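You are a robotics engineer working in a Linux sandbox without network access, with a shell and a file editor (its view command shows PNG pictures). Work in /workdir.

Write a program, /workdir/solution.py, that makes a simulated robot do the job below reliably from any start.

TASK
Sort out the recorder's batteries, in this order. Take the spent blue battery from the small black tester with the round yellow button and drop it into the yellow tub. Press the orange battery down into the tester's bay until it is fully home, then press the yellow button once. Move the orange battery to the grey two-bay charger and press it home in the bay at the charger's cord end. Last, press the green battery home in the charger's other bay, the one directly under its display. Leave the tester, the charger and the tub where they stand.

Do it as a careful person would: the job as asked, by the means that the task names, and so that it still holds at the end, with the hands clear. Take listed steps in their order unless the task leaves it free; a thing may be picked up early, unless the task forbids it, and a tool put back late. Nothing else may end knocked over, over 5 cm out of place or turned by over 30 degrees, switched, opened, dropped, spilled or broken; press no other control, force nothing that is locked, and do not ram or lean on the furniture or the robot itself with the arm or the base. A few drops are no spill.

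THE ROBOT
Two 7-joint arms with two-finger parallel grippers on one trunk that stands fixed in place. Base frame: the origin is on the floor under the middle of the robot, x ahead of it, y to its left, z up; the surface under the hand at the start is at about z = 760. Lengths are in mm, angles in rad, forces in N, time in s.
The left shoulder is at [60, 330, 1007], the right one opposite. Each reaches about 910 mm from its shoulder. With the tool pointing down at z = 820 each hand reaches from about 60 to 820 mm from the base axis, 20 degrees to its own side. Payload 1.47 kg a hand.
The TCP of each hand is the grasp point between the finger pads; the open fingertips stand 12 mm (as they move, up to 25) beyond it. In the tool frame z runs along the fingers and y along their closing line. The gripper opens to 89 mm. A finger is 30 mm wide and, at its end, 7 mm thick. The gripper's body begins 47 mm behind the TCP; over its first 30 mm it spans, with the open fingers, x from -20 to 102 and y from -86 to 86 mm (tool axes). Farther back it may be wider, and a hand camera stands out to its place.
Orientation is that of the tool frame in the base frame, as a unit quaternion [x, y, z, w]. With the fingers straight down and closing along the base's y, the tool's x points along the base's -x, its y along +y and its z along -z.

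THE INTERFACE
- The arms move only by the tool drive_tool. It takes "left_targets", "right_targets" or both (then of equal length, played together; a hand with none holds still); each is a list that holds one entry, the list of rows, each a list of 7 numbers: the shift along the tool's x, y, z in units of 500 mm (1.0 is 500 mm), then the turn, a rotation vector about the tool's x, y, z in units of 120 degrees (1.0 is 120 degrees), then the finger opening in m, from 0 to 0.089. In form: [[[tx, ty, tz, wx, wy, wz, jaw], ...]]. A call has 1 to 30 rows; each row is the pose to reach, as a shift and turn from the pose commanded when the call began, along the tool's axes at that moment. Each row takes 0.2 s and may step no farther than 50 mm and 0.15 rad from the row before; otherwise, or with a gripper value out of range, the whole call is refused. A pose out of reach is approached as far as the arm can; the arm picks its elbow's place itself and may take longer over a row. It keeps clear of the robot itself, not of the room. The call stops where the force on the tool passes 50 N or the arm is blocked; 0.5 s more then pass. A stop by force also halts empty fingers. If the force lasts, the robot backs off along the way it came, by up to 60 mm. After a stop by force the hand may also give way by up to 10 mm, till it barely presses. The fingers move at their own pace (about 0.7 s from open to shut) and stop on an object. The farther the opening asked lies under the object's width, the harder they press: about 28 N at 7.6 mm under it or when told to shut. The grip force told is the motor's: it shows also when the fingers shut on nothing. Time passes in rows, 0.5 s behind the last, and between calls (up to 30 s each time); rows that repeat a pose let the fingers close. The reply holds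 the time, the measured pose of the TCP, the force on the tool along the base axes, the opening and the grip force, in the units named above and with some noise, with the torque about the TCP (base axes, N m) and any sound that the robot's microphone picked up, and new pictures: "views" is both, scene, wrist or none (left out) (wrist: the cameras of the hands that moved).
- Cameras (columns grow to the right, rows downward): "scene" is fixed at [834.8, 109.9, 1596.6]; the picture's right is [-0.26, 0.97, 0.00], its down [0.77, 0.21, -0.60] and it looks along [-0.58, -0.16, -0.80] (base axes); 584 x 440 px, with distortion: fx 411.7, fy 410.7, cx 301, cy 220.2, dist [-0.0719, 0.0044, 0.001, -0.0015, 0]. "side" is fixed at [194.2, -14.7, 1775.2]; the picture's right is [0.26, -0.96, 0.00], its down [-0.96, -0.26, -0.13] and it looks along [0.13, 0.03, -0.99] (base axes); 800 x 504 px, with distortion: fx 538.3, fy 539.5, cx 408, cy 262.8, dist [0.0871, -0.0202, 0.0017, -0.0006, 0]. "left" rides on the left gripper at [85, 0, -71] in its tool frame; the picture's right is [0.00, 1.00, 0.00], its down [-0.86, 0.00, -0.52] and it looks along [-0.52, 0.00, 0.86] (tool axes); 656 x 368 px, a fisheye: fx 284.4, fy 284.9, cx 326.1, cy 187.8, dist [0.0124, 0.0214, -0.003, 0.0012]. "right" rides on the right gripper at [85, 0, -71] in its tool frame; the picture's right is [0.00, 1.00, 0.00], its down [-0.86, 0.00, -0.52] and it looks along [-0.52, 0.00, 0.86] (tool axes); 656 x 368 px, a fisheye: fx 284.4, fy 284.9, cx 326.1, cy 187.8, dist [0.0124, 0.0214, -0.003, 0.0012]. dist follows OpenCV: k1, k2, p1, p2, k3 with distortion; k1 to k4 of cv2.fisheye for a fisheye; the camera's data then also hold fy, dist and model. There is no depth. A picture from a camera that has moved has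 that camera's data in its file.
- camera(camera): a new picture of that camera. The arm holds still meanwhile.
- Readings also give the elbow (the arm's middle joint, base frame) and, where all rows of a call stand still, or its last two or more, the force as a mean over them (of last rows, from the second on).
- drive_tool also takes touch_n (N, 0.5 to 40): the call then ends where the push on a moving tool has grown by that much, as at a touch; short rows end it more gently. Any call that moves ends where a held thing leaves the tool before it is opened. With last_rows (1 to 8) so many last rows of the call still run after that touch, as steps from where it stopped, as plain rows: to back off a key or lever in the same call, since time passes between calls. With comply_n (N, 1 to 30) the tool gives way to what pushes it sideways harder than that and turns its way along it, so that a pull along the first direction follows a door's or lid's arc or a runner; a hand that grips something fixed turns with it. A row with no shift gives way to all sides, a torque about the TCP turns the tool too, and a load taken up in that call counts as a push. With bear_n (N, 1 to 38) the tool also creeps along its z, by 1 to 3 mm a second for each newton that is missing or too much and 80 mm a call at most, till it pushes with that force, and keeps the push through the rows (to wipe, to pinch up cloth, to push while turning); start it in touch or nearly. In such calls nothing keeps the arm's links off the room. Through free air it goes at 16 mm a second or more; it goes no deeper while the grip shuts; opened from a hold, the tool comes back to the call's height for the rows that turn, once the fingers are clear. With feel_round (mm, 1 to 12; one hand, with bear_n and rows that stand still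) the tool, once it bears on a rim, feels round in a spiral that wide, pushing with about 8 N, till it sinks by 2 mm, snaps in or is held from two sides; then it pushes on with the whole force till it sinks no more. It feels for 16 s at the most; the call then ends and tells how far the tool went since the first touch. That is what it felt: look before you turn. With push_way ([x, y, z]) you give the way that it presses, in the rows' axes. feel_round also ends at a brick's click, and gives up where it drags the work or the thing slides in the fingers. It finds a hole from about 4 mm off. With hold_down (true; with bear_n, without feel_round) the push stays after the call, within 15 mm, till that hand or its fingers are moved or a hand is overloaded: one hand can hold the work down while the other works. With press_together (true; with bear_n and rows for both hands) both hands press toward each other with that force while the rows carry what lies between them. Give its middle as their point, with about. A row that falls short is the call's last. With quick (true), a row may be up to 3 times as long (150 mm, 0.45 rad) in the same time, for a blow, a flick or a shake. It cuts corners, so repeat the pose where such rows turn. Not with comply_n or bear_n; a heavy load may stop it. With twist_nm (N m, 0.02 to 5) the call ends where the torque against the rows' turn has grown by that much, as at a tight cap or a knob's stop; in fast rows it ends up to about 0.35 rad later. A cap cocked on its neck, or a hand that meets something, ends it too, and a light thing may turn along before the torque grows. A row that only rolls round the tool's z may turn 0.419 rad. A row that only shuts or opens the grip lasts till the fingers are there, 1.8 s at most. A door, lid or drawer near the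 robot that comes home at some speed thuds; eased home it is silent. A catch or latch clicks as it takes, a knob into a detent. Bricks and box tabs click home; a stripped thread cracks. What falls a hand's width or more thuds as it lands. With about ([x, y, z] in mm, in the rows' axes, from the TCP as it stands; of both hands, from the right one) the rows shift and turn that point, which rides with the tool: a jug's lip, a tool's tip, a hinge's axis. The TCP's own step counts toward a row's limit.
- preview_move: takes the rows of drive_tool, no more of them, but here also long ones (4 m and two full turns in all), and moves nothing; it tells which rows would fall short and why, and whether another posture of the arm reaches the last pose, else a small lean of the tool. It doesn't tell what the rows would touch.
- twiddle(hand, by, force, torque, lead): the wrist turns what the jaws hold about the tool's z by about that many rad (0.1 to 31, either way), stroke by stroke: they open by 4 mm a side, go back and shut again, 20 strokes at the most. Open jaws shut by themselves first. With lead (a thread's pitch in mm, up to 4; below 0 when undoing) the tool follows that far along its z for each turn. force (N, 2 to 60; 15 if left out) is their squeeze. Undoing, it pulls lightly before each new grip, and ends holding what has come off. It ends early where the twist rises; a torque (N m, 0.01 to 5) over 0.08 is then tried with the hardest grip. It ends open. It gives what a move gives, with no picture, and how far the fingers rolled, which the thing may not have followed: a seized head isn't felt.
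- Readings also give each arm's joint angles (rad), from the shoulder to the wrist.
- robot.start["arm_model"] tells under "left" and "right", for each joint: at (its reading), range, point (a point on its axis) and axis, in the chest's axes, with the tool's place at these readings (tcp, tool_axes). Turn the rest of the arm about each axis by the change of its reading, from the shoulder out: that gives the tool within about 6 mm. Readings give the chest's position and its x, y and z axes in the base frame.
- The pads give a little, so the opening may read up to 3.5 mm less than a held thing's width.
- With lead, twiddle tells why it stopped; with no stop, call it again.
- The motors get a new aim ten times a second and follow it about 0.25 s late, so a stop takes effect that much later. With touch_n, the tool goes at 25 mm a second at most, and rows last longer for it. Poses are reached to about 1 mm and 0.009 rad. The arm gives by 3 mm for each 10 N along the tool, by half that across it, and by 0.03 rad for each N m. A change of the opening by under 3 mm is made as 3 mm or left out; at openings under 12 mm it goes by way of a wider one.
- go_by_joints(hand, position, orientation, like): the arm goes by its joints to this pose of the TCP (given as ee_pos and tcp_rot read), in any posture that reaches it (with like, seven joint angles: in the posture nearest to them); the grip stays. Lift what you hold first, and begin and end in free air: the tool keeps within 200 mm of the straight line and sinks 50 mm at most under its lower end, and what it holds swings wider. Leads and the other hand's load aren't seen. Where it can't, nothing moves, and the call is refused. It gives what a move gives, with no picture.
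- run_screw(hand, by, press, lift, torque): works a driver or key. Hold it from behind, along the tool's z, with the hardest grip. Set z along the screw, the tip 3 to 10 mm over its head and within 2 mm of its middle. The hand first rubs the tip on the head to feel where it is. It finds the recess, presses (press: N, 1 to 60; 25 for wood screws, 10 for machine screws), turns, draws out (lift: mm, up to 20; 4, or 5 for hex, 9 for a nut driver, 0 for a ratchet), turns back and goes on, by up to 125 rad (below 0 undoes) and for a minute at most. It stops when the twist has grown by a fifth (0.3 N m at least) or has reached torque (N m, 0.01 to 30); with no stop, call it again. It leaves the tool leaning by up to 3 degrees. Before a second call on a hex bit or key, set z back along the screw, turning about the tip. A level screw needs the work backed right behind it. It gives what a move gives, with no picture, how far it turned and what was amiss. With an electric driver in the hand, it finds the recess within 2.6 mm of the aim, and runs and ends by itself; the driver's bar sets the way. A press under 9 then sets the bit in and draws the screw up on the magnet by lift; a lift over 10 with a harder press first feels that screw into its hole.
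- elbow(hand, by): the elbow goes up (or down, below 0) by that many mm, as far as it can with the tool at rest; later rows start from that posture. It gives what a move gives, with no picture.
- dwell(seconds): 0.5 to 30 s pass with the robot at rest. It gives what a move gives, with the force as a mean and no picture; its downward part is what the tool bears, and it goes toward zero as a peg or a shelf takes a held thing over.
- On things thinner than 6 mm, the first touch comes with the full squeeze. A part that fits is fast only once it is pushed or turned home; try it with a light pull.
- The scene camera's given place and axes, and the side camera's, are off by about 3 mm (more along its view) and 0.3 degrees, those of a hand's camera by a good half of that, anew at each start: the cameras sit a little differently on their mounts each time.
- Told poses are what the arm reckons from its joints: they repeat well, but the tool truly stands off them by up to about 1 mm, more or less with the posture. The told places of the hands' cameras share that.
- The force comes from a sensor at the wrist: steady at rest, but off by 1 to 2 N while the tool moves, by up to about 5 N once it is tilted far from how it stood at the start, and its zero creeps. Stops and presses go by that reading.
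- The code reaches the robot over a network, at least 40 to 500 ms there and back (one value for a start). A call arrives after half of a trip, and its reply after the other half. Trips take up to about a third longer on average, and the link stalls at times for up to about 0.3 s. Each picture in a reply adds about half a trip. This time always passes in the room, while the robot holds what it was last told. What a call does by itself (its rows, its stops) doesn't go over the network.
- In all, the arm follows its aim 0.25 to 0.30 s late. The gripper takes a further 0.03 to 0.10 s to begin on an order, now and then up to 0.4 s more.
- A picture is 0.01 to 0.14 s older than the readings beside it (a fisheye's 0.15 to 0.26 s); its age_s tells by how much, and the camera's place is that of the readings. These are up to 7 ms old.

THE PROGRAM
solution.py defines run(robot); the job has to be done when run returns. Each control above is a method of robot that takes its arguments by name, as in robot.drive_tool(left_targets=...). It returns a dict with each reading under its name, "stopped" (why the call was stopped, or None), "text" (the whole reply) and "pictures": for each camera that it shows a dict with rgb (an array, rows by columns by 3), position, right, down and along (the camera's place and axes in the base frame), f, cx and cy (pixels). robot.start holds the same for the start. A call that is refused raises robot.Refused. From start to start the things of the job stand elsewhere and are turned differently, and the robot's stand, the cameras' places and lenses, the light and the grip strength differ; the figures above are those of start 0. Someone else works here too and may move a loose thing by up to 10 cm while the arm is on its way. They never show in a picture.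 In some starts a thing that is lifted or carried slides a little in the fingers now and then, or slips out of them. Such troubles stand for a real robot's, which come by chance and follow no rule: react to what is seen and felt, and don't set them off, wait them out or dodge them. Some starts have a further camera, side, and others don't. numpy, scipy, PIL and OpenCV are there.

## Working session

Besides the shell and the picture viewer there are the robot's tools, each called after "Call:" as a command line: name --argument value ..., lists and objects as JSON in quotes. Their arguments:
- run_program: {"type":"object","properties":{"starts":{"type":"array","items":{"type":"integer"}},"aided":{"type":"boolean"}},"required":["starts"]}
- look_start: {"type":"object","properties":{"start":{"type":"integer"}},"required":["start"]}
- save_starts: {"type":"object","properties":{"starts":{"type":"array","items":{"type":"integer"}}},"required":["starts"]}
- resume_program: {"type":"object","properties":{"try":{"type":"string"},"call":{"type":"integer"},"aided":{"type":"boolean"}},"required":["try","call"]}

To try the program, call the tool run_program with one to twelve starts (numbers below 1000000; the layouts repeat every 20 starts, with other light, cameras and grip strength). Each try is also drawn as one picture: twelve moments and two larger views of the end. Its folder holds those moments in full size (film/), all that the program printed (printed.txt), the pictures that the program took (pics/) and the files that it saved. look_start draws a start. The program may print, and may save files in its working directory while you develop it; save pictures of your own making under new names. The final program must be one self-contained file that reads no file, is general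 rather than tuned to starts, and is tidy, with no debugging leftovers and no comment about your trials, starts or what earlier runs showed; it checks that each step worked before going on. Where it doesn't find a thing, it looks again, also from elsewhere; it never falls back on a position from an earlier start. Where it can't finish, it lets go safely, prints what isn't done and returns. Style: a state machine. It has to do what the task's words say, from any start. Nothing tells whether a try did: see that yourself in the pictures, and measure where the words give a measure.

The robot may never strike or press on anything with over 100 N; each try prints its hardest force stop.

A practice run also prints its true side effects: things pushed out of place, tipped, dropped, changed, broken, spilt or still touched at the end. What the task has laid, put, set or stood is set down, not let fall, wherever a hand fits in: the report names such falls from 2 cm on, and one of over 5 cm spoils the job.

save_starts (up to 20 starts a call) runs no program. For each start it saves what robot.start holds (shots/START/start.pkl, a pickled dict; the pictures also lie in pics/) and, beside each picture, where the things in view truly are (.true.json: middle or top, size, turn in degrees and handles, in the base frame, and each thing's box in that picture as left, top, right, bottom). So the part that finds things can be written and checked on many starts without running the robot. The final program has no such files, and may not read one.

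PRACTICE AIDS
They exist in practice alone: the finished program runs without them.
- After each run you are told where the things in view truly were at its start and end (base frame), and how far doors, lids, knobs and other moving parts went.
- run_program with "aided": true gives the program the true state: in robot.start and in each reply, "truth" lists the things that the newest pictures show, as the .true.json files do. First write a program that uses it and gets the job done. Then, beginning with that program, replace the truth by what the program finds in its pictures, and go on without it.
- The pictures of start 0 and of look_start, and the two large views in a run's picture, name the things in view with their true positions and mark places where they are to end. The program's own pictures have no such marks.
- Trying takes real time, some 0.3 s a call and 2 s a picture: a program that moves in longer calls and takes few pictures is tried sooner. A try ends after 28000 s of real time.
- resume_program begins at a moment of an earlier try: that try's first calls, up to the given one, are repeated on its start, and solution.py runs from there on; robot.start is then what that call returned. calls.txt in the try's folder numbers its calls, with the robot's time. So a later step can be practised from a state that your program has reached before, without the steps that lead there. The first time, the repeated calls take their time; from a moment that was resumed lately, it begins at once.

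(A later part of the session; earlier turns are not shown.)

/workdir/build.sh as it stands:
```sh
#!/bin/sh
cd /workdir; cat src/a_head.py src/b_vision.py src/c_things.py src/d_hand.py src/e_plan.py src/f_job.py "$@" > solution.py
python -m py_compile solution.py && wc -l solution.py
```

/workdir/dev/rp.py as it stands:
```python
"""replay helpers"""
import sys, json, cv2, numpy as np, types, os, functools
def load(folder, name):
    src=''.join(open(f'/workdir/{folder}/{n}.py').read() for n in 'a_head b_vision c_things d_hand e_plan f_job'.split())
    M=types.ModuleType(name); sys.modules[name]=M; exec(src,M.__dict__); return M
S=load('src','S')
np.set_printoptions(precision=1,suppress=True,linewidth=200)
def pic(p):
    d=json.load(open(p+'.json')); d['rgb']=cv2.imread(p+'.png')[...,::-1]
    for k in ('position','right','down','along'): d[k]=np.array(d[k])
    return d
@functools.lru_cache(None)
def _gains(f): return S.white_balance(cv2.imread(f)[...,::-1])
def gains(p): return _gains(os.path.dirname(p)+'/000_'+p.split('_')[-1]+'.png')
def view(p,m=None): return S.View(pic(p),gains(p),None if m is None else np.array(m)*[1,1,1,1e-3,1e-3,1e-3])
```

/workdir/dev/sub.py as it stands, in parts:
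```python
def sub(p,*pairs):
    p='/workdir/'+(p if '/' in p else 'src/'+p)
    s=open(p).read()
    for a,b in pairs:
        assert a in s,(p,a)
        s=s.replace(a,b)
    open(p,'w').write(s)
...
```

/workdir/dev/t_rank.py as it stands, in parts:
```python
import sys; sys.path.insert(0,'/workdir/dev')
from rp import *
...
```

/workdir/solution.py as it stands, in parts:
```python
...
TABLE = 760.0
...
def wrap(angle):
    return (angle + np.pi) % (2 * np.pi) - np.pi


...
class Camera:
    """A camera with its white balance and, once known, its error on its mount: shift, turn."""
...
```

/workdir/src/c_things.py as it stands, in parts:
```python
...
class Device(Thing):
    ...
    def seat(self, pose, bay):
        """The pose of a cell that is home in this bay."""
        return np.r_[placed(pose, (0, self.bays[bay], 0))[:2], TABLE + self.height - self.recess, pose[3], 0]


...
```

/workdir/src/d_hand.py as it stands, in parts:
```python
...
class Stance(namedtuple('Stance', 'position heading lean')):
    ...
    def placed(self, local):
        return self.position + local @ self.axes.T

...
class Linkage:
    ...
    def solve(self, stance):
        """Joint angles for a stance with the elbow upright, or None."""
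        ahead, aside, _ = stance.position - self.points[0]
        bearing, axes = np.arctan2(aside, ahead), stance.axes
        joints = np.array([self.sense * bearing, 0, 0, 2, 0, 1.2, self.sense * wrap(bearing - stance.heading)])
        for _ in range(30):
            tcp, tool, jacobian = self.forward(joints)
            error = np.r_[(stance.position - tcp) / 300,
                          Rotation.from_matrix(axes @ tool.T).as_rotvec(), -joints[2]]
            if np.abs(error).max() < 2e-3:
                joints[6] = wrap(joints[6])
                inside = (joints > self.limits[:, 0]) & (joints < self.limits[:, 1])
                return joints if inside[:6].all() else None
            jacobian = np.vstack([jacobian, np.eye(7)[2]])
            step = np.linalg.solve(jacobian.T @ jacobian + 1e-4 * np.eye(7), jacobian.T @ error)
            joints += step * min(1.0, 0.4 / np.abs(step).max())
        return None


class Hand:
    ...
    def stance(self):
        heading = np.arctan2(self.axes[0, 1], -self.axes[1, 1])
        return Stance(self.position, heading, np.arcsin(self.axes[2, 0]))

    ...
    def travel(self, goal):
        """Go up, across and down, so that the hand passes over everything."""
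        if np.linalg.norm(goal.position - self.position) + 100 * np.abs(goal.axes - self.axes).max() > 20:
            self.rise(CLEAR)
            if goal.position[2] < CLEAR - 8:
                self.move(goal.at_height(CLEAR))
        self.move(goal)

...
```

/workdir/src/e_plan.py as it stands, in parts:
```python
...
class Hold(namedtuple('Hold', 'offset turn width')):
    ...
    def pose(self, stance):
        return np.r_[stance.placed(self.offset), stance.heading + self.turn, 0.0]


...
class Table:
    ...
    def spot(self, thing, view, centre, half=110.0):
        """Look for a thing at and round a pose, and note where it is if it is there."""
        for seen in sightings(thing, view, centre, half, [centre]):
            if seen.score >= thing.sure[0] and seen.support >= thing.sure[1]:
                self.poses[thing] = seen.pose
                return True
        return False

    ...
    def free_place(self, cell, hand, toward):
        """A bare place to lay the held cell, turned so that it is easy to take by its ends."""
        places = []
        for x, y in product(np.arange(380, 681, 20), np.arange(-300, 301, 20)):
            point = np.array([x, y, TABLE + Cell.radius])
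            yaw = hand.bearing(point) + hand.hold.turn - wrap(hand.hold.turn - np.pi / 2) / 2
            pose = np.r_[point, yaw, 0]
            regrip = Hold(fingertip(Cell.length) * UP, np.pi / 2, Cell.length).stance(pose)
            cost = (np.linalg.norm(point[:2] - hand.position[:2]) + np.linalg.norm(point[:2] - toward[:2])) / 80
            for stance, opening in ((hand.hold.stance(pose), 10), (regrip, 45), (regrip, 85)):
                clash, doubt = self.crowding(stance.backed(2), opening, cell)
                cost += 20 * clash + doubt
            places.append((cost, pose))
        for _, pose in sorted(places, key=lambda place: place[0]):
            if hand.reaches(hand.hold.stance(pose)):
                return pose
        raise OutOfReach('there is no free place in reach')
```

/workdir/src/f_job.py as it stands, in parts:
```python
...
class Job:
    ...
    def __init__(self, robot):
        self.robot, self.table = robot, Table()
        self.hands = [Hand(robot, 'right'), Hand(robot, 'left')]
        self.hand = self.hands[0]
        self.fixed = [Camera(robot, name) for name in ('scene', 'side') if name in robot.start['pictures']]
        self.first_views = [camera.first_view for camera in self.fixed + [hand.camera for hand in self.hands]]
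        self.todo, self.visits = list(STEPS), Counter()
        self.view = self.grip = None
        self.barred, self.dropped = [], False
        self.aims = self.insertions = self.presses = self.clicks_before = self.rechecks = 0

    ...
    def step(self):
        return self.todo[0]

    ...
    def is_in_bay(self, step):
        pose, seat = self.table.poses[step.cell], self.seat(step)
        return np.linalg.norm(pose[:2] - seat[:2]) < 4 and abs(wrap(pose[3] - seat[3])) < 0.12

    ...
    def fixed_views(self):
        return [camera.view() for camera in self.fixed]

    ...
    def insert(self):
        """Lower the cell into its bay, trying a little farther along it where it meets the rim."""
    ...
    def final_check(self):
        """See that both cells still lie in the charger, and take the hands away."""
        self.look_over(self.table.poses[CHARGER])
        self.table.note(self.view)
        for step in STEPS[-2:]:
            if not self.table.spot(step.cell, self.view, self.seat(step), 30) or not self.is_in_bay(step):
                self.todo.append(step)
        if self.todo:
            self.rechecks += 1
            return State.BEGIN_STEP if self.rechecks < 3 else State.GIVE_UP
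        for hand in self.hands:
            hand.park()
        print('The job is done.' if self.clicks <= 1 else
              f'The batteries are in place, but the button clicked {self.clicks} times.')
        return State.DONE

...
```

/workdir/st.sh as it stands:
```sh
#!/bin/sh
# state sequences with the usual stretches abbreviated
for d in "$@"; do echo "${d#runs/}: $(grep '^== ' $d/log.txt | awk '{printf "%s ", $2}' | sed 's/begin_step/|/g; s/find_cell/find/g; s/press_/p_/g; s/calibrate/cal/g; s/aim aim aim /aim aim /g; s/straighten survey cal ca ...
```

```bash
cd /workdir && python - <<'E'
import sys; sys.path.insert(0,'/workdir/dev')
from sub import *
sub('c_things.py',
("""        return np.r_[placed(pose, (0, self.bays[bay], 0))[:2], TABLE + self.height - self.recess, pose[3], 0]
""","""        x, y, _ = placed(pose, (0, self.bays[bay], 0))
        return np.array([x, y, TABLE + self.height - self.recess, pose[3], 0.0])
"""))
sub('d_hand.py',
("""        joints = np.array([self.sense * bearing, 0, 0, 2, 0, 1.2, self.sense * wrap(bearing - stance.heading)])
""","""        twist = wrap(bearing - stance.heading)
        joints = np.array([self.sense * bearing, 0, 0, 2, 0, 1.2, self.sense * twist])
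"""),
("""        if np.linalg.norm(goal.position - self.position) + 100 * np.abs(goal.axes - self.axes).max() > 20:
""","""        way = np.linalg.norm(goal.position - self.position) + 100 * np.abs(goal.axes - self.axes).max()
        if way > 20:
"""))
sub('e_plan.py',
("""            cost = (np.linalg.norm(point[:2] - hand.position[:2]) + np.linalg.norm(point[:2] - toward[:2])) / 80
""","""            cost = sum(np.linalg.norm(point[:2] - end[:2]) for end in (hand.position, toward)) / 80
"""))
sub('f_job.py',
("""        self.fixed = [Camera(robot, name) for name in ('scene', 'side') if name in robot.start['pictures']]
        self.first_views = [camera.first_view for camera in self.fixed + [hand.camera for hand in self.hands]]
""","""        self.fixed_cameras = [Camera(robot, name) for name in ('scene', 'side')
                              if name in robot.start['pictures']]
        cameras = self.fixed_cameras + [hand.camera for hand in self.hands]
        self.first_views = [camera.first_view for camera in cameras]
"""),
("for camera in self.fixed]","for camera in self.fixed_cameras]"),
("""            if not self.table.spot(step.cell, self.view, self.seat(step), 30) or not self.is_in_bay(step):
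""","""            if not (self.table.spot(step.cell, self.view, self.seat(step), 30) and self.is_in_bay(step)):
"""))
E
./build.sh dev/debug.py; awk 'length>105{print FILENAME":"FNR": "length}' src/*.py; python -m pyflakes solution.py 2>&1 | head
```

```text
1470 solution.py
python3.13: No module named pyflakes
```

Call:
run_program --starts '[85,1081,1049,1067]'

```text
start 85: the program ran to its end; ended at 340 s after 195 calls; force stops 0; side effects: none; picture: runs/040_start85/film.png
truly, at the start (base frame, mm): alkaline battery middle [519.0, -140.0, 779.0], turned 90.0 degrees; used battery tub middle [276.0, -147.0, 803.0], turned 167.0 degrees; rechargeable battery middle [394.0, -148.0, 767.0], turned 27.0 degrees; tester bay top [519.0, -140.0, 771.0], turned 90.0 degrees; test key middle [549.0, -119.0, 781.0], slid to -0.0 (shut 0.0, open 1.0); rear charger bay top [437.0, -2.0, 777.0], turned 94.0 degrees; rechargeable battery middle [585.0, 44.0, 767.0], turned 66.0 degrees; front charger bay top [459.0, 0.0, 777.0], turned 94.0 degrees; headphones middle [371.0, -300.0, 800.0], turned 90.0 degrees; battery charger plug middle [287.0, 62.0, 828.0], turned 90.0 degrees; card backup drive plug middle [287.0, 158.0, 828.0], turned 90.0 degrees; battery charger cord middle [344.0, 31.0, 768.0]; card backup drive cord middle [350.0, 182.0, 768.0]; copy key middle [504.0, 198.0, 792.0], slid to -0.0 (shut 0.0, open 1.0); battery charger middle [465.0, 0.0, 773.0], turned 94.0 degrees; card backup drive middle [480.0, 200.0, 776.0], turned 85.0 degrees
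truly, at the end (base frame, mm): alkaline battery middle [278.0, -152.0, 771.0], turned 130.0 degrees; used battery tub middle [276.0, -147.0, 803.0], turned 167.0 degrees; rechargeable battery middle [436.0, -2.0, 785.0], turned 94.0 degrees; tester bay top [518.0, -139.0, 771.0], turned 89.0 degrees; test key middle [548.0, -119.0, 781.0], slid to -0.0 (shut 0.0, open 1.0); rear charger bay top [437.0, -2.0, 777.0], turned 94.0 degrees; rechargeable battery middle [459.0, -1.0, 785.0], turned 94.0 degrees; front charger bay top [459.0, 0.0, 777.0], turned 94.0 degrees; headphones middle [370.0, -300.0, 800.0], turned 91.0 degrees; card backup drive plug middle [287.0, 158.0, 828.0], turned 90.0 degrees; card backup drive cord middle [350.0, 182.0, 768.0]; headphone cable middle [379.0, -519.0, 762.0]; copy key middle [504.0, 198.0, 792.0], slid to -0.0 (shut 0.0, open 1.0); card backup drive middle [480.0, 200.0, 776.0], turned 85.0 degrees; battery charger plug middle [287.0, 62.0, 828.0], turned 90.0 degrees; headphone plug middle [496.0, -590.0, 764.0], turned 90.0 degrees
truly, parts that move: test key slides from 0 (shut) to 1 (open) mm: -0 at the start, -0 to 1.2 on the way, -0 at the end; copy key slides from 0 (shut) to 1 (open) mm: -0 at the start, -0 to -0 on the way, -0 at the end
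The job is done.

start 1081: the program ran to its end; ended at 328 s after 196 calls; force stops 0; side effects: none; picture: runs/040_start1081/film.png
truly, at the start (base frame, mm): alkaline battery middle [519.0, -190.0, 779.0], turned 90.0 degrees; used battery tub middle [324.0, -133.0, 803.0], turned 103.0 degrees; rechargeable battery middle [421.0, -221.0, 767.0], turned 49.0 degrees; tester bay top [519.0, -190.0, 771.0], turned 90.0 degrees; test key middle [549.0, -169.0, 781.0], slid to -0.0 (shut 0.0, open 1.0); rear charger bay top [437.0, -52.0, 777.0], turned 94.0 degrees; rechargeable battery middle [524.0, 20.0, 767.0], turned 20.0 degrees; front charger bay top [459.0, -50.0, 777.0], turned 94.0 degrees; headphones middle [371.0, -350.0, 800.0], turned 90.0 degrees; battery charger plug middle [287.0, 12.0, 828.0], turned 90.0 degrees; card backup drive plug middle [287.0, 108.0, 828.0], turned 90.0 degrees; battery tester middle [540.0, -190.0, 770.0], turned 90.0 degrees; battery charger middle [465.0, -50.0, 773.0], turned 94.0 degrees; battery charger cord middle [344.0, -19.0, 768.0]; card backup drive cord middle [350.0, 132.0, 768.0]; copy key middle [504.0, 148.0, 792.0], slid to -0.0 (shut 0.0, open 1.0)
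truly, at the end (base frame, mm): alkaline battery middle [323.0, -133.0, 771.0], turned 130.0 degrees; used battery tub middle [324.0, -133.0, 803.0], turned 103.0 degrees; rechargeable battery middle [437.0, -51.0, 785.0], turned 94.0 degrees; tester bay top [518.0, -188.0, 771.0], turned 91.0 degrees; test key middle [547.0, -167.0, 781.0], slid to -0.0 (shut 0.0, open 1.0); rear charger bay top [437.0, -52.0, 777.0], turned 94.0 degrees; rechargeable battery middle [459.0, -51.0, 785.0], turned 94.0 degrees; front charger bay top [459.0, -50.0, 777.0], turned 94.0 degrees; headphones middle [371.0, -350.0, 800.0], turned 90.0 degrees; card backup drive plug middle [287.0, 108.0, 828.0], turned 90.0 degrees; card backup drive cord middle [350.0, 132.0, 768.0]; headphone cable middle [379.0, -569.0, 762.0]; copy key middle [504.0, 148.0, 792.0], slid to -0.0 (shut 0.0, open 1.0); card backup drive middle [480.0, 150.0, 776.0], turned 85.0 degrees; battery tester middle [539.0, -188.0, 770.0], turned 91.0 degrees; battery charger plug middle [287.0, 12.0, 828.0], turned 90.0 degrees
truly, parts that move: test key slides from 0 (shut) to 1 (open) mm: -0 at the start, -0 to 1.2 on the way, -0 at the end; copy key slides from 0 (shut) to 1 (open) mm: -0 at the start, -0 to -0 on the way, -0 at the end; power switch slides from 0 (shut) to 9 (open) mm: 0 at the start, 0 to 0 on the way, 0 at the end
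The job is done.

start 1049: the program ran to its end; ended at 332 s after 185 calls; force stops 0; side effects: none; picture: runs/040_start1049/film.png
truly, at the start (base frame, mm): alkaline battery middle [519.0, -90.0, 779.0], turned 90.0 degrees; used battery tub middle [295.0, -24.0, 803.0], turned -62.0 degrees; rechargeable battery middle [424.0, -41.0, 767.0], turned 72.0 degrees; tester bay top [519.0, -90.0, 771.0], turned 90.0 degrees; test key middle [549.0, -69.0, 781.0], slid to -0.0 (shut 0.0, open 1.0); rear charger bay top [437.0, 48.0, 777.0], turned 94.0 degrees; rechargeable battery middle [609.0, 95.0, 767.0], turned -83.0 degrees; front charger bay top [459.0, 50.0, 777.0], turned 94.0 degrees; battery charger plug middle [287.0, 112.0, 828.0], turned 90.0 degrees; card backup drive plug middle [287.0, 208.0, 828.0], turned 90.0 degrees; headphones middle [371.0, -250.0, 800.0], turned 90.0 degrees; battery charger cord middle [344.0, 81.0, 768.0]; card backup drive cord middle [350.0, 232.0, 768.0]; battery charger middle [465.0, 50.0, 773.0], turned 94.0 degrees; copy key middle [504.0, 248.0, 792.0], slid to -0.0 (shut 0.0, open 1.0); card backup drive middle [480.0, 250.0, 776.0], turned 85.0 degrees
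truly, at the end (base frame, mm): alkaline battery middle [297.0, -27.0, 771.0], turned 129.0 degrees; used battery tub middle [295.0, -24.0, 803.0], turned -62.0 degrees; rechargeable battery middle [437.0, 47.0, 785.0], turned 94.0 degrees; tester bay top [519.0, -88.0, 771.0], turned 91.0 degrees; test key middle [548.0, -66.0, 781.0], slid to -0.0 (shut 0.0, open 1.0); rear charger bay top [437.0, 48.0, 777.0], turned 94.0 degrees; rechargeable battery middle [460.0, 49.0, 785.0], turned 94.0 degrees; front charger bay top [459.0, 49.0, 777.0], turned 94.0 degrees; card backup drive plug middle [287.0, 208.0, 828.0], turned 90.0 degrees; headphones middle [371.0, -250.0, 800.0], turned 90.0 degrees; card backup drive cord middle [350.0, 232.0, 768.0]; headphone cable middle [379.0, -469.0, 762.0]; battery charger plug middle [287.0, 112.0, 828.0], turned 90.0 degrees; copy key middle [504.0, 248.0, 792.0], slid to -0.0 (shut 0.0, open 1.0); card backup drive middle [480.0, 250.0, 776.0], turned 85.0 degrees; headphone plug middle [496.0, -540.0, 764.0], turned 90.0 degrees
truly, parts that move: test key slides from 0 (shut) to 1 (open) mm: -0 at the start, -0 to 1.2 on the way, -0 at the end; copy key slides from 0 (shut) to 1 (open) mm: -0 at the start, -0 to -0 on the way, -0 at the end
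The job is done.

start 1067: the program ran to its end; ended at 372 s after 188 calls; force stops 0; side effects: none; picture: runs/040_start1067/film.png
truly, at the start (base frame, mm): alkaline battery middle [569.0, -90.0, 779.0], turned 90.0 degrees; used battery tub middle [372.0, -52.0, 803.0], turned 110.0 degrees; rechargeable battery middle [462.0, -57.0, 767.0], turned 89.0 degrees; tester bay top [569.0, -90.0, 771.0], turned 90.0 degrees; test key middle [599.0, -69.0, 781.0], slid to -0.0 (shut 0.0, open 1.0); rear charger bay top [487.0, 48.0, 777.0], turned 94.0 degrees; rechargeable battery middle [701.0, 217.0, 767.0], turned 33.0 degrees; front charger bay top [509.0, 50.0, 777.0], turned 94.0 degrees; headphones middle [421.0, -250.0, 800.0], turned 90.0 degrees; battery charger plug middle [337.0, 112.0, 828.0], turned 90.0 degrees; card backup drive plug middle [337.0, 208.0, 828.0], turned 90.0 degrees; battery tester middle [590.0, -90.0, 770.0], turned 90.0 degrees; battery charger cord middle [394.0, 81.0, 768.0]; card backup drive cord middle [400.0, 232.0, 768.0]; battery charger middle [515.0, 50.0, 773.0], turned 94.0 degrees; copy key middle [554.0, 248.0, 792.0], slid to -0.0 (shut 0.0, open 1.0)
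truly, at the end (base frame, mm): alkaline battery middle [371.0, -53.0, 771.0], turned 130.0 degrees; used battery tub middle [372.0, -52.0, 803.0], turned 110.0 degrees; rechargeable battery middle [487.0, 48.0, 785.0], turned 94.0 degrees; tester bay top [568.0, -88.0, 771.0], turned 90.0 degrees; test key middle [598.0, -67.0, 781.0], slid to -0.0 (shut 0.0, open 1.0); rear charger bay top [488.0, 47.0, 777.0], turned 94.0 degrees; rechargeable battery middle [511.0, 49.0, 785.0], turned 94.0 degrees; front charger bay top [510.0, 49.0, 777.0], turned 94.0 degrees; card backup drive plug middle [337.0, 208.0, 828.0], turned 90.0 degrees; headphones middle [421.0, -250.0, 800.0], turned 90.0 degrees; card backup drive cord middle [400.0, 232.0, 768.0]; battery charger plug middle [337.0, 112.0, 828.0], turned 90.0 degrees; headphone cable middle [429.0, -469.0, 762.0]; card backup drive middle [530.0, 250.0, 776.0], turned 85.0 degrees; copy key middle [554.0, 248.0, 792.0], slid to -0.0 (shut 0.0, open 1.0); battery charger cord middle [395.0, 81.0, 768.0]
truly, parts that move: test key slides from 0 (shut) to 1 (open) mm: -0 at the start, -0 to 1 on the way, -0 at the end; copy key slides from 0 (shut) to 1 (open) mm: -0 at the start, -0 to -0 on the way, -0 at the end; desk stand clutch turns from 0 (shut) to 120 (open) degrees: 0 at the start, 0 to 0 on the way, 0 at the end; desk stand column slides from 0 (shut) to 65 (open) mm: -0 at the start, -0 to -0 on the way, -0 at the end
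The job is done.
```

```bash
cd /workdir && ./st.sh runs/040_*; grep -vE 'LOWWAY|held' runs/040_start85/log.txt | sed -n '/todo=5/,/== press_key/p' | tail -n +55 | cut -c1-190 | head -110
```

```text
040_start1049: S|T|I|K|I|I|F  0.37 0.47  clicks 1 ins 3 
040_start1067: S|T|I|K|I|I|F  0.32 0.24  clicks 1 ins 4 
040_start1081: S|T|I|K|I| find aim aim aim grasp insert find p_home |F  0.38 0.45  clicks 1 ins 4 
040_start85: S|T|I|K|I|I|F  0.15 0.24  clicks 1 ins 4 
   see charger 30 0.4s [464.   -0.6 788.3] 93.8 s1.21 u1.00; [464.   -0.6 788.3] 93.8 s1.21 u1.00;
   l 12 zmax 928 to [422.8 -34.7 905. ] h41 l0.10 err [0.4 0.2 0. ] w88.7 q [0.6 0.3 1.7]  
   l 2 zmax 888 to [422.8 -34.7 870. ] h41 l0.10 err [-0.2 -0.3  0.2] w88.7 q [0.6 0.3 1.7]  
   look
   see charger 30 0.4s [463.9  -0.7 788.5] 93.8 s1.21 u1.00; [463.9  -0.7 788.5] 93.8 s1.21 u1.00;
   l 2 zmax 905 to [420.1 -37.5 905. ] h41 l0.10 err [ 0.1  0.6 -0.2] w88.7 q [0.6 0.3 1.7]  
   l 12 zmax 905 to [433.2  34.7 905. ] h-50 l0.00 err [-0.5  0.4  0. ] w88.7 q [ 0.3  0.3 -0.2]  
   l 2 zmax 888 to [433.2  34.7 870. ] h-50 l0.00 err [ 0.  -0.9 -0.1] w88.7 q [ 0.3  0.3 -0.2]  
   look
   see charger 30 0.2s [464.3  -0.5 788.2] 93.8 s1.21 u1.00; [464.3  -0.5 788.2] 93.8 s1.21 u1.00;
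   mount [ 0.2 -0.7  1.2 -0.  -0.3 -0.1] 0.24
== calibrate t=80 left todo=5
== begin_step t=80 left todo=5
== find_cell t=80 left todo=5
   l 2 zmax 905 to [433.2  34.  905. ] h-50 l0.00 err [-0.5 -0.1  0.3] w88.7 q [ 0.3  0.3 -0.2]  
   l 11 zmax 1050 to [ 330.  350. 1050.] h0 l0.00 err [0.7 1.  0.2] w88.7 q [ 0.  -0.1 -0. ]  
   r 8 zmax 1032 to [ 456.2 -160.1  905. ] h20 l0.25 err [0.4 0.9 0.5] w88.7 q [-0.2  0.6 -0.1]  
   look
   see blue battery 110.0 0.6s [ 519.8 -139.4  776. ] 89.6 s1.22 u1.00; [ 519.8 -139.6  777.9] 89.8 s1.22 u1.00;
   see tub 110.0 0.0s [ 274.1 -146.6  843.4] -6.0 s-0.06 u0.17;
   see tester 110.0 0.4s [ 540.6 -139.7  779.1] 90.0 s1.17 u1.00; [ 540.5 -139.6  779.3] 90.0 s1.17 u1.00;
   see charger 110.0 0.6s [465.1   0.5 786.7] 94.2 s1.22 u1.00; [465.    0.5 786.6] 94.2 s1.22 u1.00;
   see orange battery 110.0 0.7s [ 393.8 -147.6  765.5] 26.9 s1.27 u1.00; [ 403.  -147.5  784.6] 26.9 s1.25 u0.83;
   see green battery 110.0 0.7s [ 550.9 -151.1  768. ] -80.4 s0.25 u0.47; [ 550.  -150.9  769. ] -96.5 s0.21 u0.55;
== aim t=88 right todo=5
   grip cost 9.0 [ 519.8 -139.4  803.6] turn 90 lean 0 off [ 0.   0.  25.3] open 62 rest True direct True 0.5s
   r 4 zmax 914 to [ 519.8 -139.4  913.6] h-0 l0.00 err [ 0.3  0.2 -0.2] w88.7 q [-0.3  0.7  0.5]  
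   look
   see tester 110.0 0.4s [ 539.4 -139.7  779.1] 89.9 s1.21 u1.00; [ 539.4 -139.7  779.2] 89.9 s1.21 u1.00;
   see charger 110.0 0.5s [464.5   0.8 786.1] 94.1 s1.23 u0.93; [464.5   0.7 786.1] 94.1 s1.23 u0.93;
   fit blue battery [ 519.7 -139.9  780.6] [90.4 -1.6] u0.82 like 1.26
== aim t=94 right todo=5
   grip cost 8.9 [ 519.7 -139.9  803.6] turn 90 lean 0 off [ 0.   0.  25.3] open 62 rest True direct True 0.3s
== grasp t=94 right todo=5
   r 1 zmax 914 to [ 519.7 -139.9  913.6] h0 l0.00 err [0.2 0.1 0.3] w62.1 q [-0.3  0.7  0.5]  
   r 16 zmax 894 to [ 519.7 -139.9  799.6] h0 l0.00 err [ 0.5 -0.   2.1] w62.1 q [-0.2  0.6  0.6] {'touch_n': 4.0} stopped in row 16 (right hand): the force on the tool changed by as much as
   r 5 zmax 802 to [ 520.2 -139.9  801.7] h1 l-0.00 err [ 0.7 -0.2  2.3] w50.5 q [-0.2  0.6  0.6]  
   r 2 zmax 835 to [ 520.8 -140.1  835. ] h1 l0.00 err [-1.8 -0.4 -2.1] w50.5 q [-0.2  0.7  0.6]  
== drop t=107 right todo=5
   r 4 zmax 905 to [ 519.1 -140.5  905. ] h1 l-0.00 err [0.1 0.8 0. ] w50.5 q [-0.3  0.7  0.5]  
   r 7 zmax 905 to [ 277.4 -143.8  905. ] h40 l0.00 err [ 0.8  0.3 -0.8] w50.5 q [ 0.1  0.6 -0.4]  
   look
   see tub 110.0 0.2s [ 275.8 -147.2  843.9] 8.0 s0.66 u0.83; [ 275.8 -147.2  843.9] -6.0 s0.70 u0.78;
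   r 1 zmax 885 to [ 275.8 -147.2  885. ] h40 l0.00 err [0.6 0.3 0.7] w50.5 q [ 0.1  0.6 -0.4]  
   r 4 zmax 864 to [ 275.8 -147.2  840. ] h40 l0.00 err [ 0.  -0.2  0. ] w50.5 q [ 0.1  0.7 -0.4] {'touch_n': 3.0} 
   r 5 zmax 840 to [ 275.8 -147.4  840. ] h40 l0.00 err [ 0.  -0.2 -0.2] w55.1 q [ 0.1  0.7 -0.4]  
   r 5 zmax 840 to [ 275.8 -147.6  839.8] h40 l-0.00 err [-0.1  0.   0. ] w30.4 q [ 0.1  0.7 -0.4]  
   r 4 zmax 905 to [ 275.4 -147.8  905. ] h40 l0.01 err [ 0.5 -0.1  0.1] w30.4 q [ 0.1  0.6 -0.4]  
== check_tub t=121 right todo=5
   r 14 zmax 905 to [243.7 -91.7 905. ] h-60 l0.25 err [ 0.1  1.2 -0.6] w30.4 q [-0.2  1.1  1.4]  
   look
   see tub 110.0 0.1s [ 276.3 -147.1  843.6] 8.0 s1.20 u1.00; [ 276.3 -147.1  843.6] -8.0 s1.20 u1.00;
== begin_step t=126 right todo=4
== find_cell t=126 right todo=4
   r 11 zmax 905 to [ 333.8 -169.4  905. ] h20 l0.25 err [-0.9 -1.2 -0.2] w30.4 q [-0.   0.6 -0.2]  
   look
   see orange battery 110.0 0.5s [ 394.5 -147.8  769. ] 27.4 s1.27 u0.92; [ 394.7 -147.8  765.9] 26.8 s1.27 u0.90;
   see tub 110.0 0.1s [ 275.6 -146.8  844.2] 8.0 s0.54 u0.71; [ 275.5 -146.7  844. ] -2.0 s0.56 u0.68;
   see tester 110.0 0.2s [ 398.4 -269.3  780.9] 158.0 s0.34 u0.23; [ 539.4 -139.7  779.1] 89.9 s-1.10 u0.00;
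   see charger 110.0 0.1s [465.1   0.8 786.1] 94.1 s-1.10 u0.09;
   see blue battery 110.0 0.5s [423.6 -19.5 786.5] -85.5 s0.16 u0.57; [ 400.3 -264.2  786. ] 144.0 s0.19 u0.47;
   see green battery 110.0 0.4s [ 394.7 -147.8  766.3] 26.8 s-11.80 u1.00;
== aim t=130 right todo=4
   grip cost 4.6 [ 396.4 -151.5  787.6] turn -90 lean 0.2 off [ 0.   0.  20.8] open 62 rest False direct True 0.4s
   r 13 zmax 905 to [ 406.5 -170.9  905. ] h117 l0.20 err [0.2 0.3 0. ] w30.4 q [ 0.2  0.1 -1.9]  
   r 1 zmax 895 to [ 406.5 -170.9  895.4] h117 l0.20 err [-0.1  0.4  0.5] w30.4 q [ 0.2  0.1 -1.9]  
   look
   see tub 110.0 0.1s [ 275.6 -147.3  843.8] 8.0 s0.81 u0.80; [ 285.  -148.8  844.6] -4.0 s0.65 u0.19;
   see tester 110.0 0.4s [ 540.9 -140.7  779.1] 89.4 s1.17 u1.00; [ 540.8 -140.6  779.3] 89.4 s1.17 u1.00;
   see charger 110.0 0.5s [472.4 -23.1 781. ] -106.9 s0.60 u0.56; [470.7 -11.8 788.8] 123.6 s0.40 u0.43;
   fit orange battery [ 394.5 -147.8  766.3] [27.1 -0.7] u1.00 like 1.26
== aim t=137 right todo=4
   grip cost 4.6 [ 396.4 -151.5  787.6] turn 90 lean -0.2 off [ 0.   0.  20.8] open 62 rest False direct True 0.3s
   r 1 zmax 905 to [ 407.5 -172.6  905. ] h117 l0.20 err [-0.4  0.4 -0.3] w30.4 q [ 0.2  0.1 -1.9]  
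   r 12 zmax 905 to [ 406.7 -171.6  904.9] h27 l0.00 err [ 0.5  0.4 -0.1] w30.4 q [-0.1  0.5 -0.1]  
   r 12 zmax 905 to [ 406.4 -170.9  905. ] h-63 l-0.20 err [-0.4 -0.4  0.1] w30.4 q [-0.2  0.5  1.2]  
   r 1 zmax 895 to [ 406.4 -170.9  895.4] h-63 l-0.20 err [0.3 0.7 0.2] w30.4 q [-0.2  0.5  1.2]  
   look
   see tub 110.0 0.0s [ 274.9 -145.9  844.4] 8.0 s0.90 u0.89;
   see tester 110.0 0.4s [ 540.2 -139.   779.4] 89.6 s1.16 u1.00; [ 540.1 -139.1  779.6] 89.6 s1.16 u1.00;
   see charger 110.0 0.2s [474.5 -21.5 782.1] -102.3 s0.56 u0.34; [ 533.9 -156.2  789.7] 143.4 s0.39 u0.40;
   fit orange battery [ 394.4 -147.7  767.8] [27.5 -0.9] u1.00 like 1.27
== aim t=148 right todo=4
   grip cost 3.9 [ 396.3 -151.3  787.6] turn 90 lean -0.2 off [ 0.   0.  20.8] open 62 rest False direct True 0.2s
== grasp t=148 right todo=4
   r 1 zmax 895 to [ 406.4 -170.7  895.4] h-62 l-0.20 err [-0.2 -0.9  0.1] w62.3 q [-0.2  0.5  1.2]  
   r 15 zmax 872 to [ 396.3 -151.3  787.6] h-62 l-0.20 err [ 1.  -0.8  1.7] w62.3 q [-0.2  0.6  1.3] {'touch_n': 4.0} stopped in row 15 (right hand): the force on the tool changed by as much
   r 5 zmax 789 to [ 397.3 -152.1  789.3] h-62 l-0.19 err [-0.6  0.5  0.7] w50.5 q [-0.2  0.6  1.2]  
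   r 3 zmax 835 to [ 400.9 -159.5  835. ] h-62 l-0.20 err [ 0.   0.  -0.5] w50.5 q [-0.2  0.6  1.2]  
== insert t=160 right todo=4
   r 9 zmax 844 to [ 505.2 -138.8  844.4] h-0 l0.00 err [ 0.2 -0.1 -0.1] w50.5 q [-0.1  0.6  0.6]  
   look
   see tester 110.0 0.2s [ 539.  -140.5  779.8] 89.3 s1.20 u1.00; [ 539.  -140.5  779.8] 89.3 s1.20 u1.00;
   hold [ 0.   0.  23.3] -> [-0.6 -0.2 22.8]
   r 1 zmax 844 to [ 518.5 -140.4  844.1] h-1 l0.00 err [-0.1 -0.3  0.1] w50.5 q [-0.1  0.6  0.6]  
   r 4 zmax 831 to [ 518.5 -140.4  814.8] h-1 l0.00 err [0.5 0.4 0. ] w50.5 q [-0.1  0.5  0.6] {'touch_n': 4.0} 
   r 1 zmax 814 to [ 518.5 -140.4  814.3] h-1 l0.00 err [ 0.1 -0.1  0.2] w50.5 q [-0.1  0.5  0.6]  
   r 11 zmax 813 to [ 518.5 -140.4  800.8] h-1 l0.00 err [-0.4 -0.4  3.2] w50.5 q [-0.1  0.5  0.6] {'touch_n': 2.5} 
   r 5 zmax 804 to [ 518.1 -140.8  804. ] h-1 l0.01 err [0. 0. 0.] w56.3 q [-0.1  0.5  0.6]  
   r 6 zmax 905 to [ 517.5 -140.8  905. ] h-1 l0.01 err [ 0.2 -0.   0.1] w56.3 q [-0.1  0.6  0.5]  
== find_cell t=176 right todo=4
   r 4 zmax 905 to [ 457.8 -162.1  905. ] h20 l0.25 err [-0.7  0.1  0.1] w56.3 q [-0.1  0.5 -0.1]  
   look
   see orange battery 110.0 0.5s [ 518.  -140.1  776.2] 88.8 s1.27 u1.00; [ 518.  -140.   775.4] 88.8 s1.27 u1.00;
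   see tub 110.0 0.0s [ 275.5 -146.1  844.3] 8.0 s-0.21 u0.04;
   see tester 110.0 0.3s [ 539.2 -140.3  779.4] 88.9 s1.17 u1.00; [ 539.2 -140.3  779.5] 88.9 s1.17 u1.00;
   see charger 110.0 0.4s [465.1   0.6 786.6] 94.2 s1.21 u1.00; [ 548.4 -126.3  787.1] 98.2 s0.38 u0.26;
   see blue battery 110.0 0.5s [441.4  16.4 772.9] -111.7 s0.18 u0.62; [421.6   4.4 786. ] -86.5 s0.15 u0.58;
   see green battery 110.0 0.6s [ 549.3 -151.8  770.8] -90.7 s0.16 u0.83; [487.6  -1.5 785.4] -97.0 s0.28 u0.38;
== press_home t=178 right todo=4
```

```bash
cd /workdir && cat > /tmp/a.py <<'E'
import re,glob,numpy as np,collections
T=[];F=[]
for f in sorted(glob.glob('/workdir/runs/*/log.txt')):
    if int(f.split('/')[-2][:3])<19: continue
    state=''
    for l in open(f):
        if l.startswith('=='): state=l.split()[1]
        m=re.match(r'\s+see charger (\S+) \S+ \[(.*?)\] (\S+) s(\S+) u(\S+);',l)
        if m and m.group(1)!='450':
            p=np.array(m.group(2).split(),float); yaw,s,u=map(float,m.groups()[2:])
            if s>=.5 and u>=.53: (T if abs(yaw-94)<6 else F).append((f.split('/')[-2],state,p,yaw,s,u))
print(len(T),len(F))
for x in F: print('false',*x)
for st in sorted({t[1] for t in T}):
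    A=np.array([t[4:] for t in T if t[1]==st]); print(st,len(A),np.percentile(A[:,0],[0,1,5,50]).round(2),np.percentile(A[:,1],[0,1,5,50]).round(2))
for x in T:
    if x[4]<0.9: print('true',*x)
E
python /tmp/a.py; cat dev/t_moved.py
```

```text
1476 2
false 020_start45 aim [470.8 -24.9 783.9] -109.7 0.71 0.6
false 040_start85 aim [472.4 -23.1 781. ] -106.9 0.6 0.56
aim 262 [0.66 0.7  1.07 1.22] [0.56 0.61 0.7  0.91]
calibrate 553 [0.51 0.57 0.7  1.2 ] [0.62 0.81 0.88 1.  ]
final_check 61 [1.03 1.04 1.11 1.2 ] [0.64 0.66 0.69 0.77]
find_cell 404 [0.63 0.99 1.19 1.21] [0.62 0.65 0.7  1.  ]
insert 126 [0.72 0.72 1.18 1.2 ] [0.7  0.7  0.71 0.94]
survey 70 [1.19 1.19 1.2  1.21] [1. 1. 1. 1.]
true 019_start22 calibrate [412.5 -49.8 792.4] 93.5 0.85 1.0
true 019_start22 calibrate [416.  -53.2 791.6] 94.0 0.89 0.88
true 019_start25 calibrate [465.4  -1.  784.7] 94.0 0.77 1.0
true 019_start25 calibrate [4.654e+02 3.000e-01 7.860e+02] 93.8 0.71 1.0
true 019_start26 calibrate [464.3 -49.4 788.2] 93.9 0.54 0.88
true 019_start30 calibrate [461.6   2.  790.8] 93.8 0.81 0.62
true 019_start30 aim [464.9   1.6 786. ] 93.9 0.69 0.99
true 019_start30 aim [465.3   0.9 786.3] 94.0 0.71 0.97
true 019_start33 calibrate [415.  -49.5 785.7] 93.9 0.78 0.94
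true 019_start33 calibrate [412.3 -49.2 786.5] 94.0 0.7 0.94
true 019_start33 insert [414.4 -49.2 787.6] 93.7 0.72 0.81
true 019_start33 insert [414.4 -49.4 787.3] 93.9 0.72 0.83
true 020_start22 calibrate [412.6 -49.9 792.3] 93.5 0.83 1.0
true 020_start33 calibrate [415.2 -49.4 786. ] 93.9 0.78 0.88
true 020_start33 calibrate [412.4 -49.4 786.4] 94.2 0.68 1.0
true 020_start33 insert [414.2 -49.  787.6] 93.9 0.72 0.81
true 020_start40 calibrate [462.2  49.  790.3] 94.3 0.69 1.0
true 020_start40 calibrate [464.   51.8 785.4] 94.1 0.89 0.94
true 020_start41 calibrate [464.1 -51.2 787.5] 94.0 0.84 1.0
true 020_start42 calibrate [413.9 -51.5 783.6] 94.2 0.71 1.0
true 020_start42 calibrate [413.6 -49.5 786.5] 94.2 0.57 0.94
true 020_start42 find_cell [414.8 -50.5 786.9] 94.1 0.63 0.68
true 020_start42 aim [413.6 -51.3 785.7] 94.1 0.66 0.61
true 020_start44 calibrate [4.150e+02 6.000e-01 7.907e+02] 94.1 0.77 1.0
true 020_start45 calibrate [ 4.642e+02 -5.000e-01  7.868e+02] 93.8 0.65 0.94
true 020_start45 calibrate [465.   -0.8 786.2] 94.1 0.71 0.94
true 020_start45 aim [ 4.643e+02 -6.000e-01  7.861e+02] 94.3 0.88 0.65
true 020_start46 calibrate [464.  -50.3 786. ] 93.8 0.83 1.0
true 020_start46 calibrate [461.3 -51.9 789.5] 93.8 0.82 1.0
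true 021_start49 calibrate [466.2  47.6 785.2] 93.8 0.57 1.0
true 021_start50 calibrate [465.2  -1.7 788. ] 94.0 0.81 0.88
true 021_start51 calibrate [463.8  -0.8 788. ] 93.7 0.85 1.0
true 021_start52 calibrate [4.650e+02 3.000e-01 7.862e+02] 94.1 0.69 1.0
true 021_start52 calibrate [465.6  -0.9 785.2] 94.1 0.66 0.94
true 021_start54 calibrate [414.3 -49.9 788.7] 93.9 0.67 0.94
true 021_start54 calibrate [413.1 -50.9 791. ] 93.7 0.66 0.92
true 021_start55 calibrate [ 4.652e+02 -5.000e-01  7.872e+02] 93.9 0.86 1.0
true 022_start45 calibrate [ 4.640e+02 -4.000e-01  7.866e+02] 93.8 0.62 0.88
true 022_start45 calibrate [464.9  -0.8 786.1] 94.1 0.73 0.94
true 022_start49 calibrate [466.3  47.4 785.2] 93.8 0.58 1.0
true 023_start49 calibrate [466.2  47.5 785.2] 93.8 0.55 1.0
true 023_start56 calibrate [513.3   2.1 782.9] 93.9 0.74 0.88
true 023_start57 calibrate [465.    1.  786.6] 94.1 0.84 1.0
true 023_start57 calibrate [463.1  -2.  788.9] 93.9 0.77 0.81
true 023_start57 find_cell [464.8   1.  785.8] 93.7 0.74 0.67
true 023_start60 calibrate [465.9  47.9 786.8] 94.0 0.79 0.94
true 023_start60 calibrate [466.1  50.4 789.3] 93.7 0.83 0.94
true 023_start62 calibrate [413.4 -50.2 787.7] 94.0 0.78 1.0
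true 023_start62 calibrate [414.7 -49.8 786.4] 94.2 0.75 0.94
true 025_start45 calibrate [4.639e+02 6.000e-01 7.866e+02] 93.7 0.68 0.88
true 025_start45 calibrate [465.1  -0.8 785.9] 94.0 0.71 0.88
true 025_start49 calibrate [466.2  47.5 785.1] 93.8 0.57 1.0
true 025_start50 calibrate [465.2  -1.6 788.2] 94.1 0.81 0.88
true 025_start57 calibrate [4.652e+02 7.000e-01 7.870e+02] 94.1 0.8 1.0
true 025_start57 calibrate [463.1  -2.1 788.8] 93.8 0.74 0.94
true 026_start45 calibrate [ 4.639e+02 -6.000e-01  7.866e+02] 93.9 0.63 1.0
true 026_start45 calibrate [465.2  -0.9 786. ] 94.1 0.69 0.94
true 026_start50 calibrate [465.1  -1.9 788.1] 94.1 0.78 0.88
true 027_start64 calibrate [ 4.153e+02 -6.000e-01  7.878e+02] 93.9 0.51 0.94
true 027_start64 calibrate [412.6  -1.4 785.7] 94.0 0.61 1.0
true 027_start67 calibrate [513.4  49.3 784.4] 94.1 0.67 1.0
true 027_start67 calibrate [512.8  50.9 785.5] 93.9 0.84 0.94
true 031_start68 calibrate [463.2  51.8 789.3] 94.0 0.52 1.0
true 031_start68 calibrate [465.3  50.9 787.1] 94.2 0.89 0.88
true 031_start69 calibrate [462.6  50.1 790.3] 93.6 0.51 1.0
true 031_start69 calibrate [463.6  49.7 786.8] 94.0 0.7 0.94
true 031_start70 calibrate [464.1  -1.  786.9] 93.9 0.67 1.0
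true 031_start70 calibrate [466.7  -1.2 787. ] 94.0 0.81 0.88
true 031_start70 aim [465.4  -0.  786.7] 93.9 0.67 0.99
true 031_start72 calibrate [ 4.655e+02 -7.000e-01  7.867e+02] 94.0 0.72 0.88
true 031_start72 calibrate [464.3  -1.  785.4] 93.9 0.82 1.0
true 032_start73 calibrate [414.6 -50.  787.6] 94.1 0.83 1.0
true 032_start73 calibrate [412.3 -47.4 787.2] 94.1 0.74 1.0
true 032_start73 insert [414.5 -49.6 787.1] 93.9 0.78 0.85
true 032_start75 calibrate [4.635e+02 5.000e-01 7.900e+02] 94.1 0.82 0.94
true 032_start75 find_cell [465.7   3.9 785.9] 95.9 0.84 0.68
true 032_start77 calibrate [463.9   2.4 784. ] 94.2 0.68 1.0
true 032_start77 calibrate [465.4  -2.9 786.7] 94.2 0.7 0.94
true 032_start77 find_cell [464.7  -0.8 786.6] 94.2 0.82 0.7
true 034_start80 calibrate [464.   50.9 785.6] 93.9 0.69 1.0
true 034_start80 calibrate [464.2  49.7 784.7] 93.9 0.84 0.94
true 034_start83 calibrate [517.6  -1.2 785. ] 94.1 0.71 0.88
true 034_start83 calibrate [ 5.149e+02 -7.000e-01  7.880e+02] 94.1 0.66 0.94
true 040_start1049 calibrate [465.6  49.  786. ] 94.0 0.73 1.0
true 040_start1049 calibrate [465.8  48.8 788.1] 93.8 0.85 0.94
true 040_start1067 calibrate [514.3  49.6 788.5] 94.1 0.85 1.0
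true 040_start1067 calibrate [515.4  48.9 785.5] 93.8 0.86 0.94
true 040_start1081 calibrate [465.5 -49.3 785. ] 94.3 0.7 0.81
true 040_start85 calibrate [465.4  -2.8 787.2] 94.0 0.8 1.0
true 040_start85 calibrate [464.4  -0.8 788.6] 93.9 0.87 0.94
true 040_start85 aim [ 4.626e+02 -5.000e-01  7.865e+02] 93.9 0.81 0.65
import sys; sys.path.insert(0,'/workdir/dev')
from rp import *
import glob,pickle
rng=np.random.default_rng(0)
class R: pass
class AllWood:
    def sample(self,p,w): return np.ones(p.shape[:-1])
res=[]
for n in range(20):
    R.start=pickle.load(open(f'/workdir/shots/{n}/start.pkl','rb'))
    th=[]
    for f in glob.glob(f'/workdir/shots/{n}/pics/*.true.json'): th+=json.load(open(f))['things']
    tr={t['name']:t for t in th}
    T=S.Table()
    for dev,name,bay in ((S.TESTER,'tester bay','bay'),(S.CHARGER,'front charger bay','display bay')):
        b=tr[name]; p=np.r_[b['top'][:2],760+dev.height,np.radians(b['yaw']),0]; p[:3]=S.placed(p,[0,-dev.bays[bay],0]); T.poses[dev]=p
    cells=sorted({(tuple(t['centre']),t['yaw']) for t in th if t['name']=='rechargeable battery'},key=lambda c:c[0][1])
    o=np.r_[cells[0][0],np.radians(cells[0][1]),0]; tub=np.array(tr['used battery tub']['centre'][:2])
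    T.settle(S.ORANGE,o); T.clearings=[(AllWood(),None)]
    hand=S.Hand(R,'right'); k=0
    while k<40:
        a=rng.uniform(0,6.283); p=tub+rng.uniform(50,100)*np.array([np.cos(a),np.sin(a)])
        u,v,_=(np.r_[p,o[2]]-o[:3])@S.axes_of(o)
        gap=np.hypot(max(abs(u)-25,0),max(abs(v)-7,0))-50.5
        ok=gap>3
        for dev in (S.TESTER,S.CHARGER):
            u,v,_=(np.r_[p,780]-T.poses[dev][:3])@S.axes_of(T.poses[dev])
            ok&=np.hypot(max(abs(u)-dev.half[0],0),max(abs(v)-dev.half[1],0))>52
        if not ok: continue
        k+=1
        T.poses[S.TUB]=np.r_[p,845,0,0]
        if gap>45: res.append((n,gap,0,1)); continue
        try:
            g=T.best_grip(S.ORANGE,hand,S.TESTER.seat(T.poses[S.TESTER],'bay'),[]); res.append((n,gap,g.cost,g.direct))
        except S.Trouble: res.append((n,gap,999,0))
res=np.array(res,float)
for a,b in ((3,8),(8,14),(14,20),(20,30),(30,45),(45,999)):
    m=res[(res[:,1]>a)&(res[:,1]<=b)]; print(a,b,len(m),'infeasible',(m[:,2]>200).sum(),'>80',(m[:,2]>80).sum(),'indirect',(m[:,3]==0).sum())
print(res[res[:,2]>200])
```

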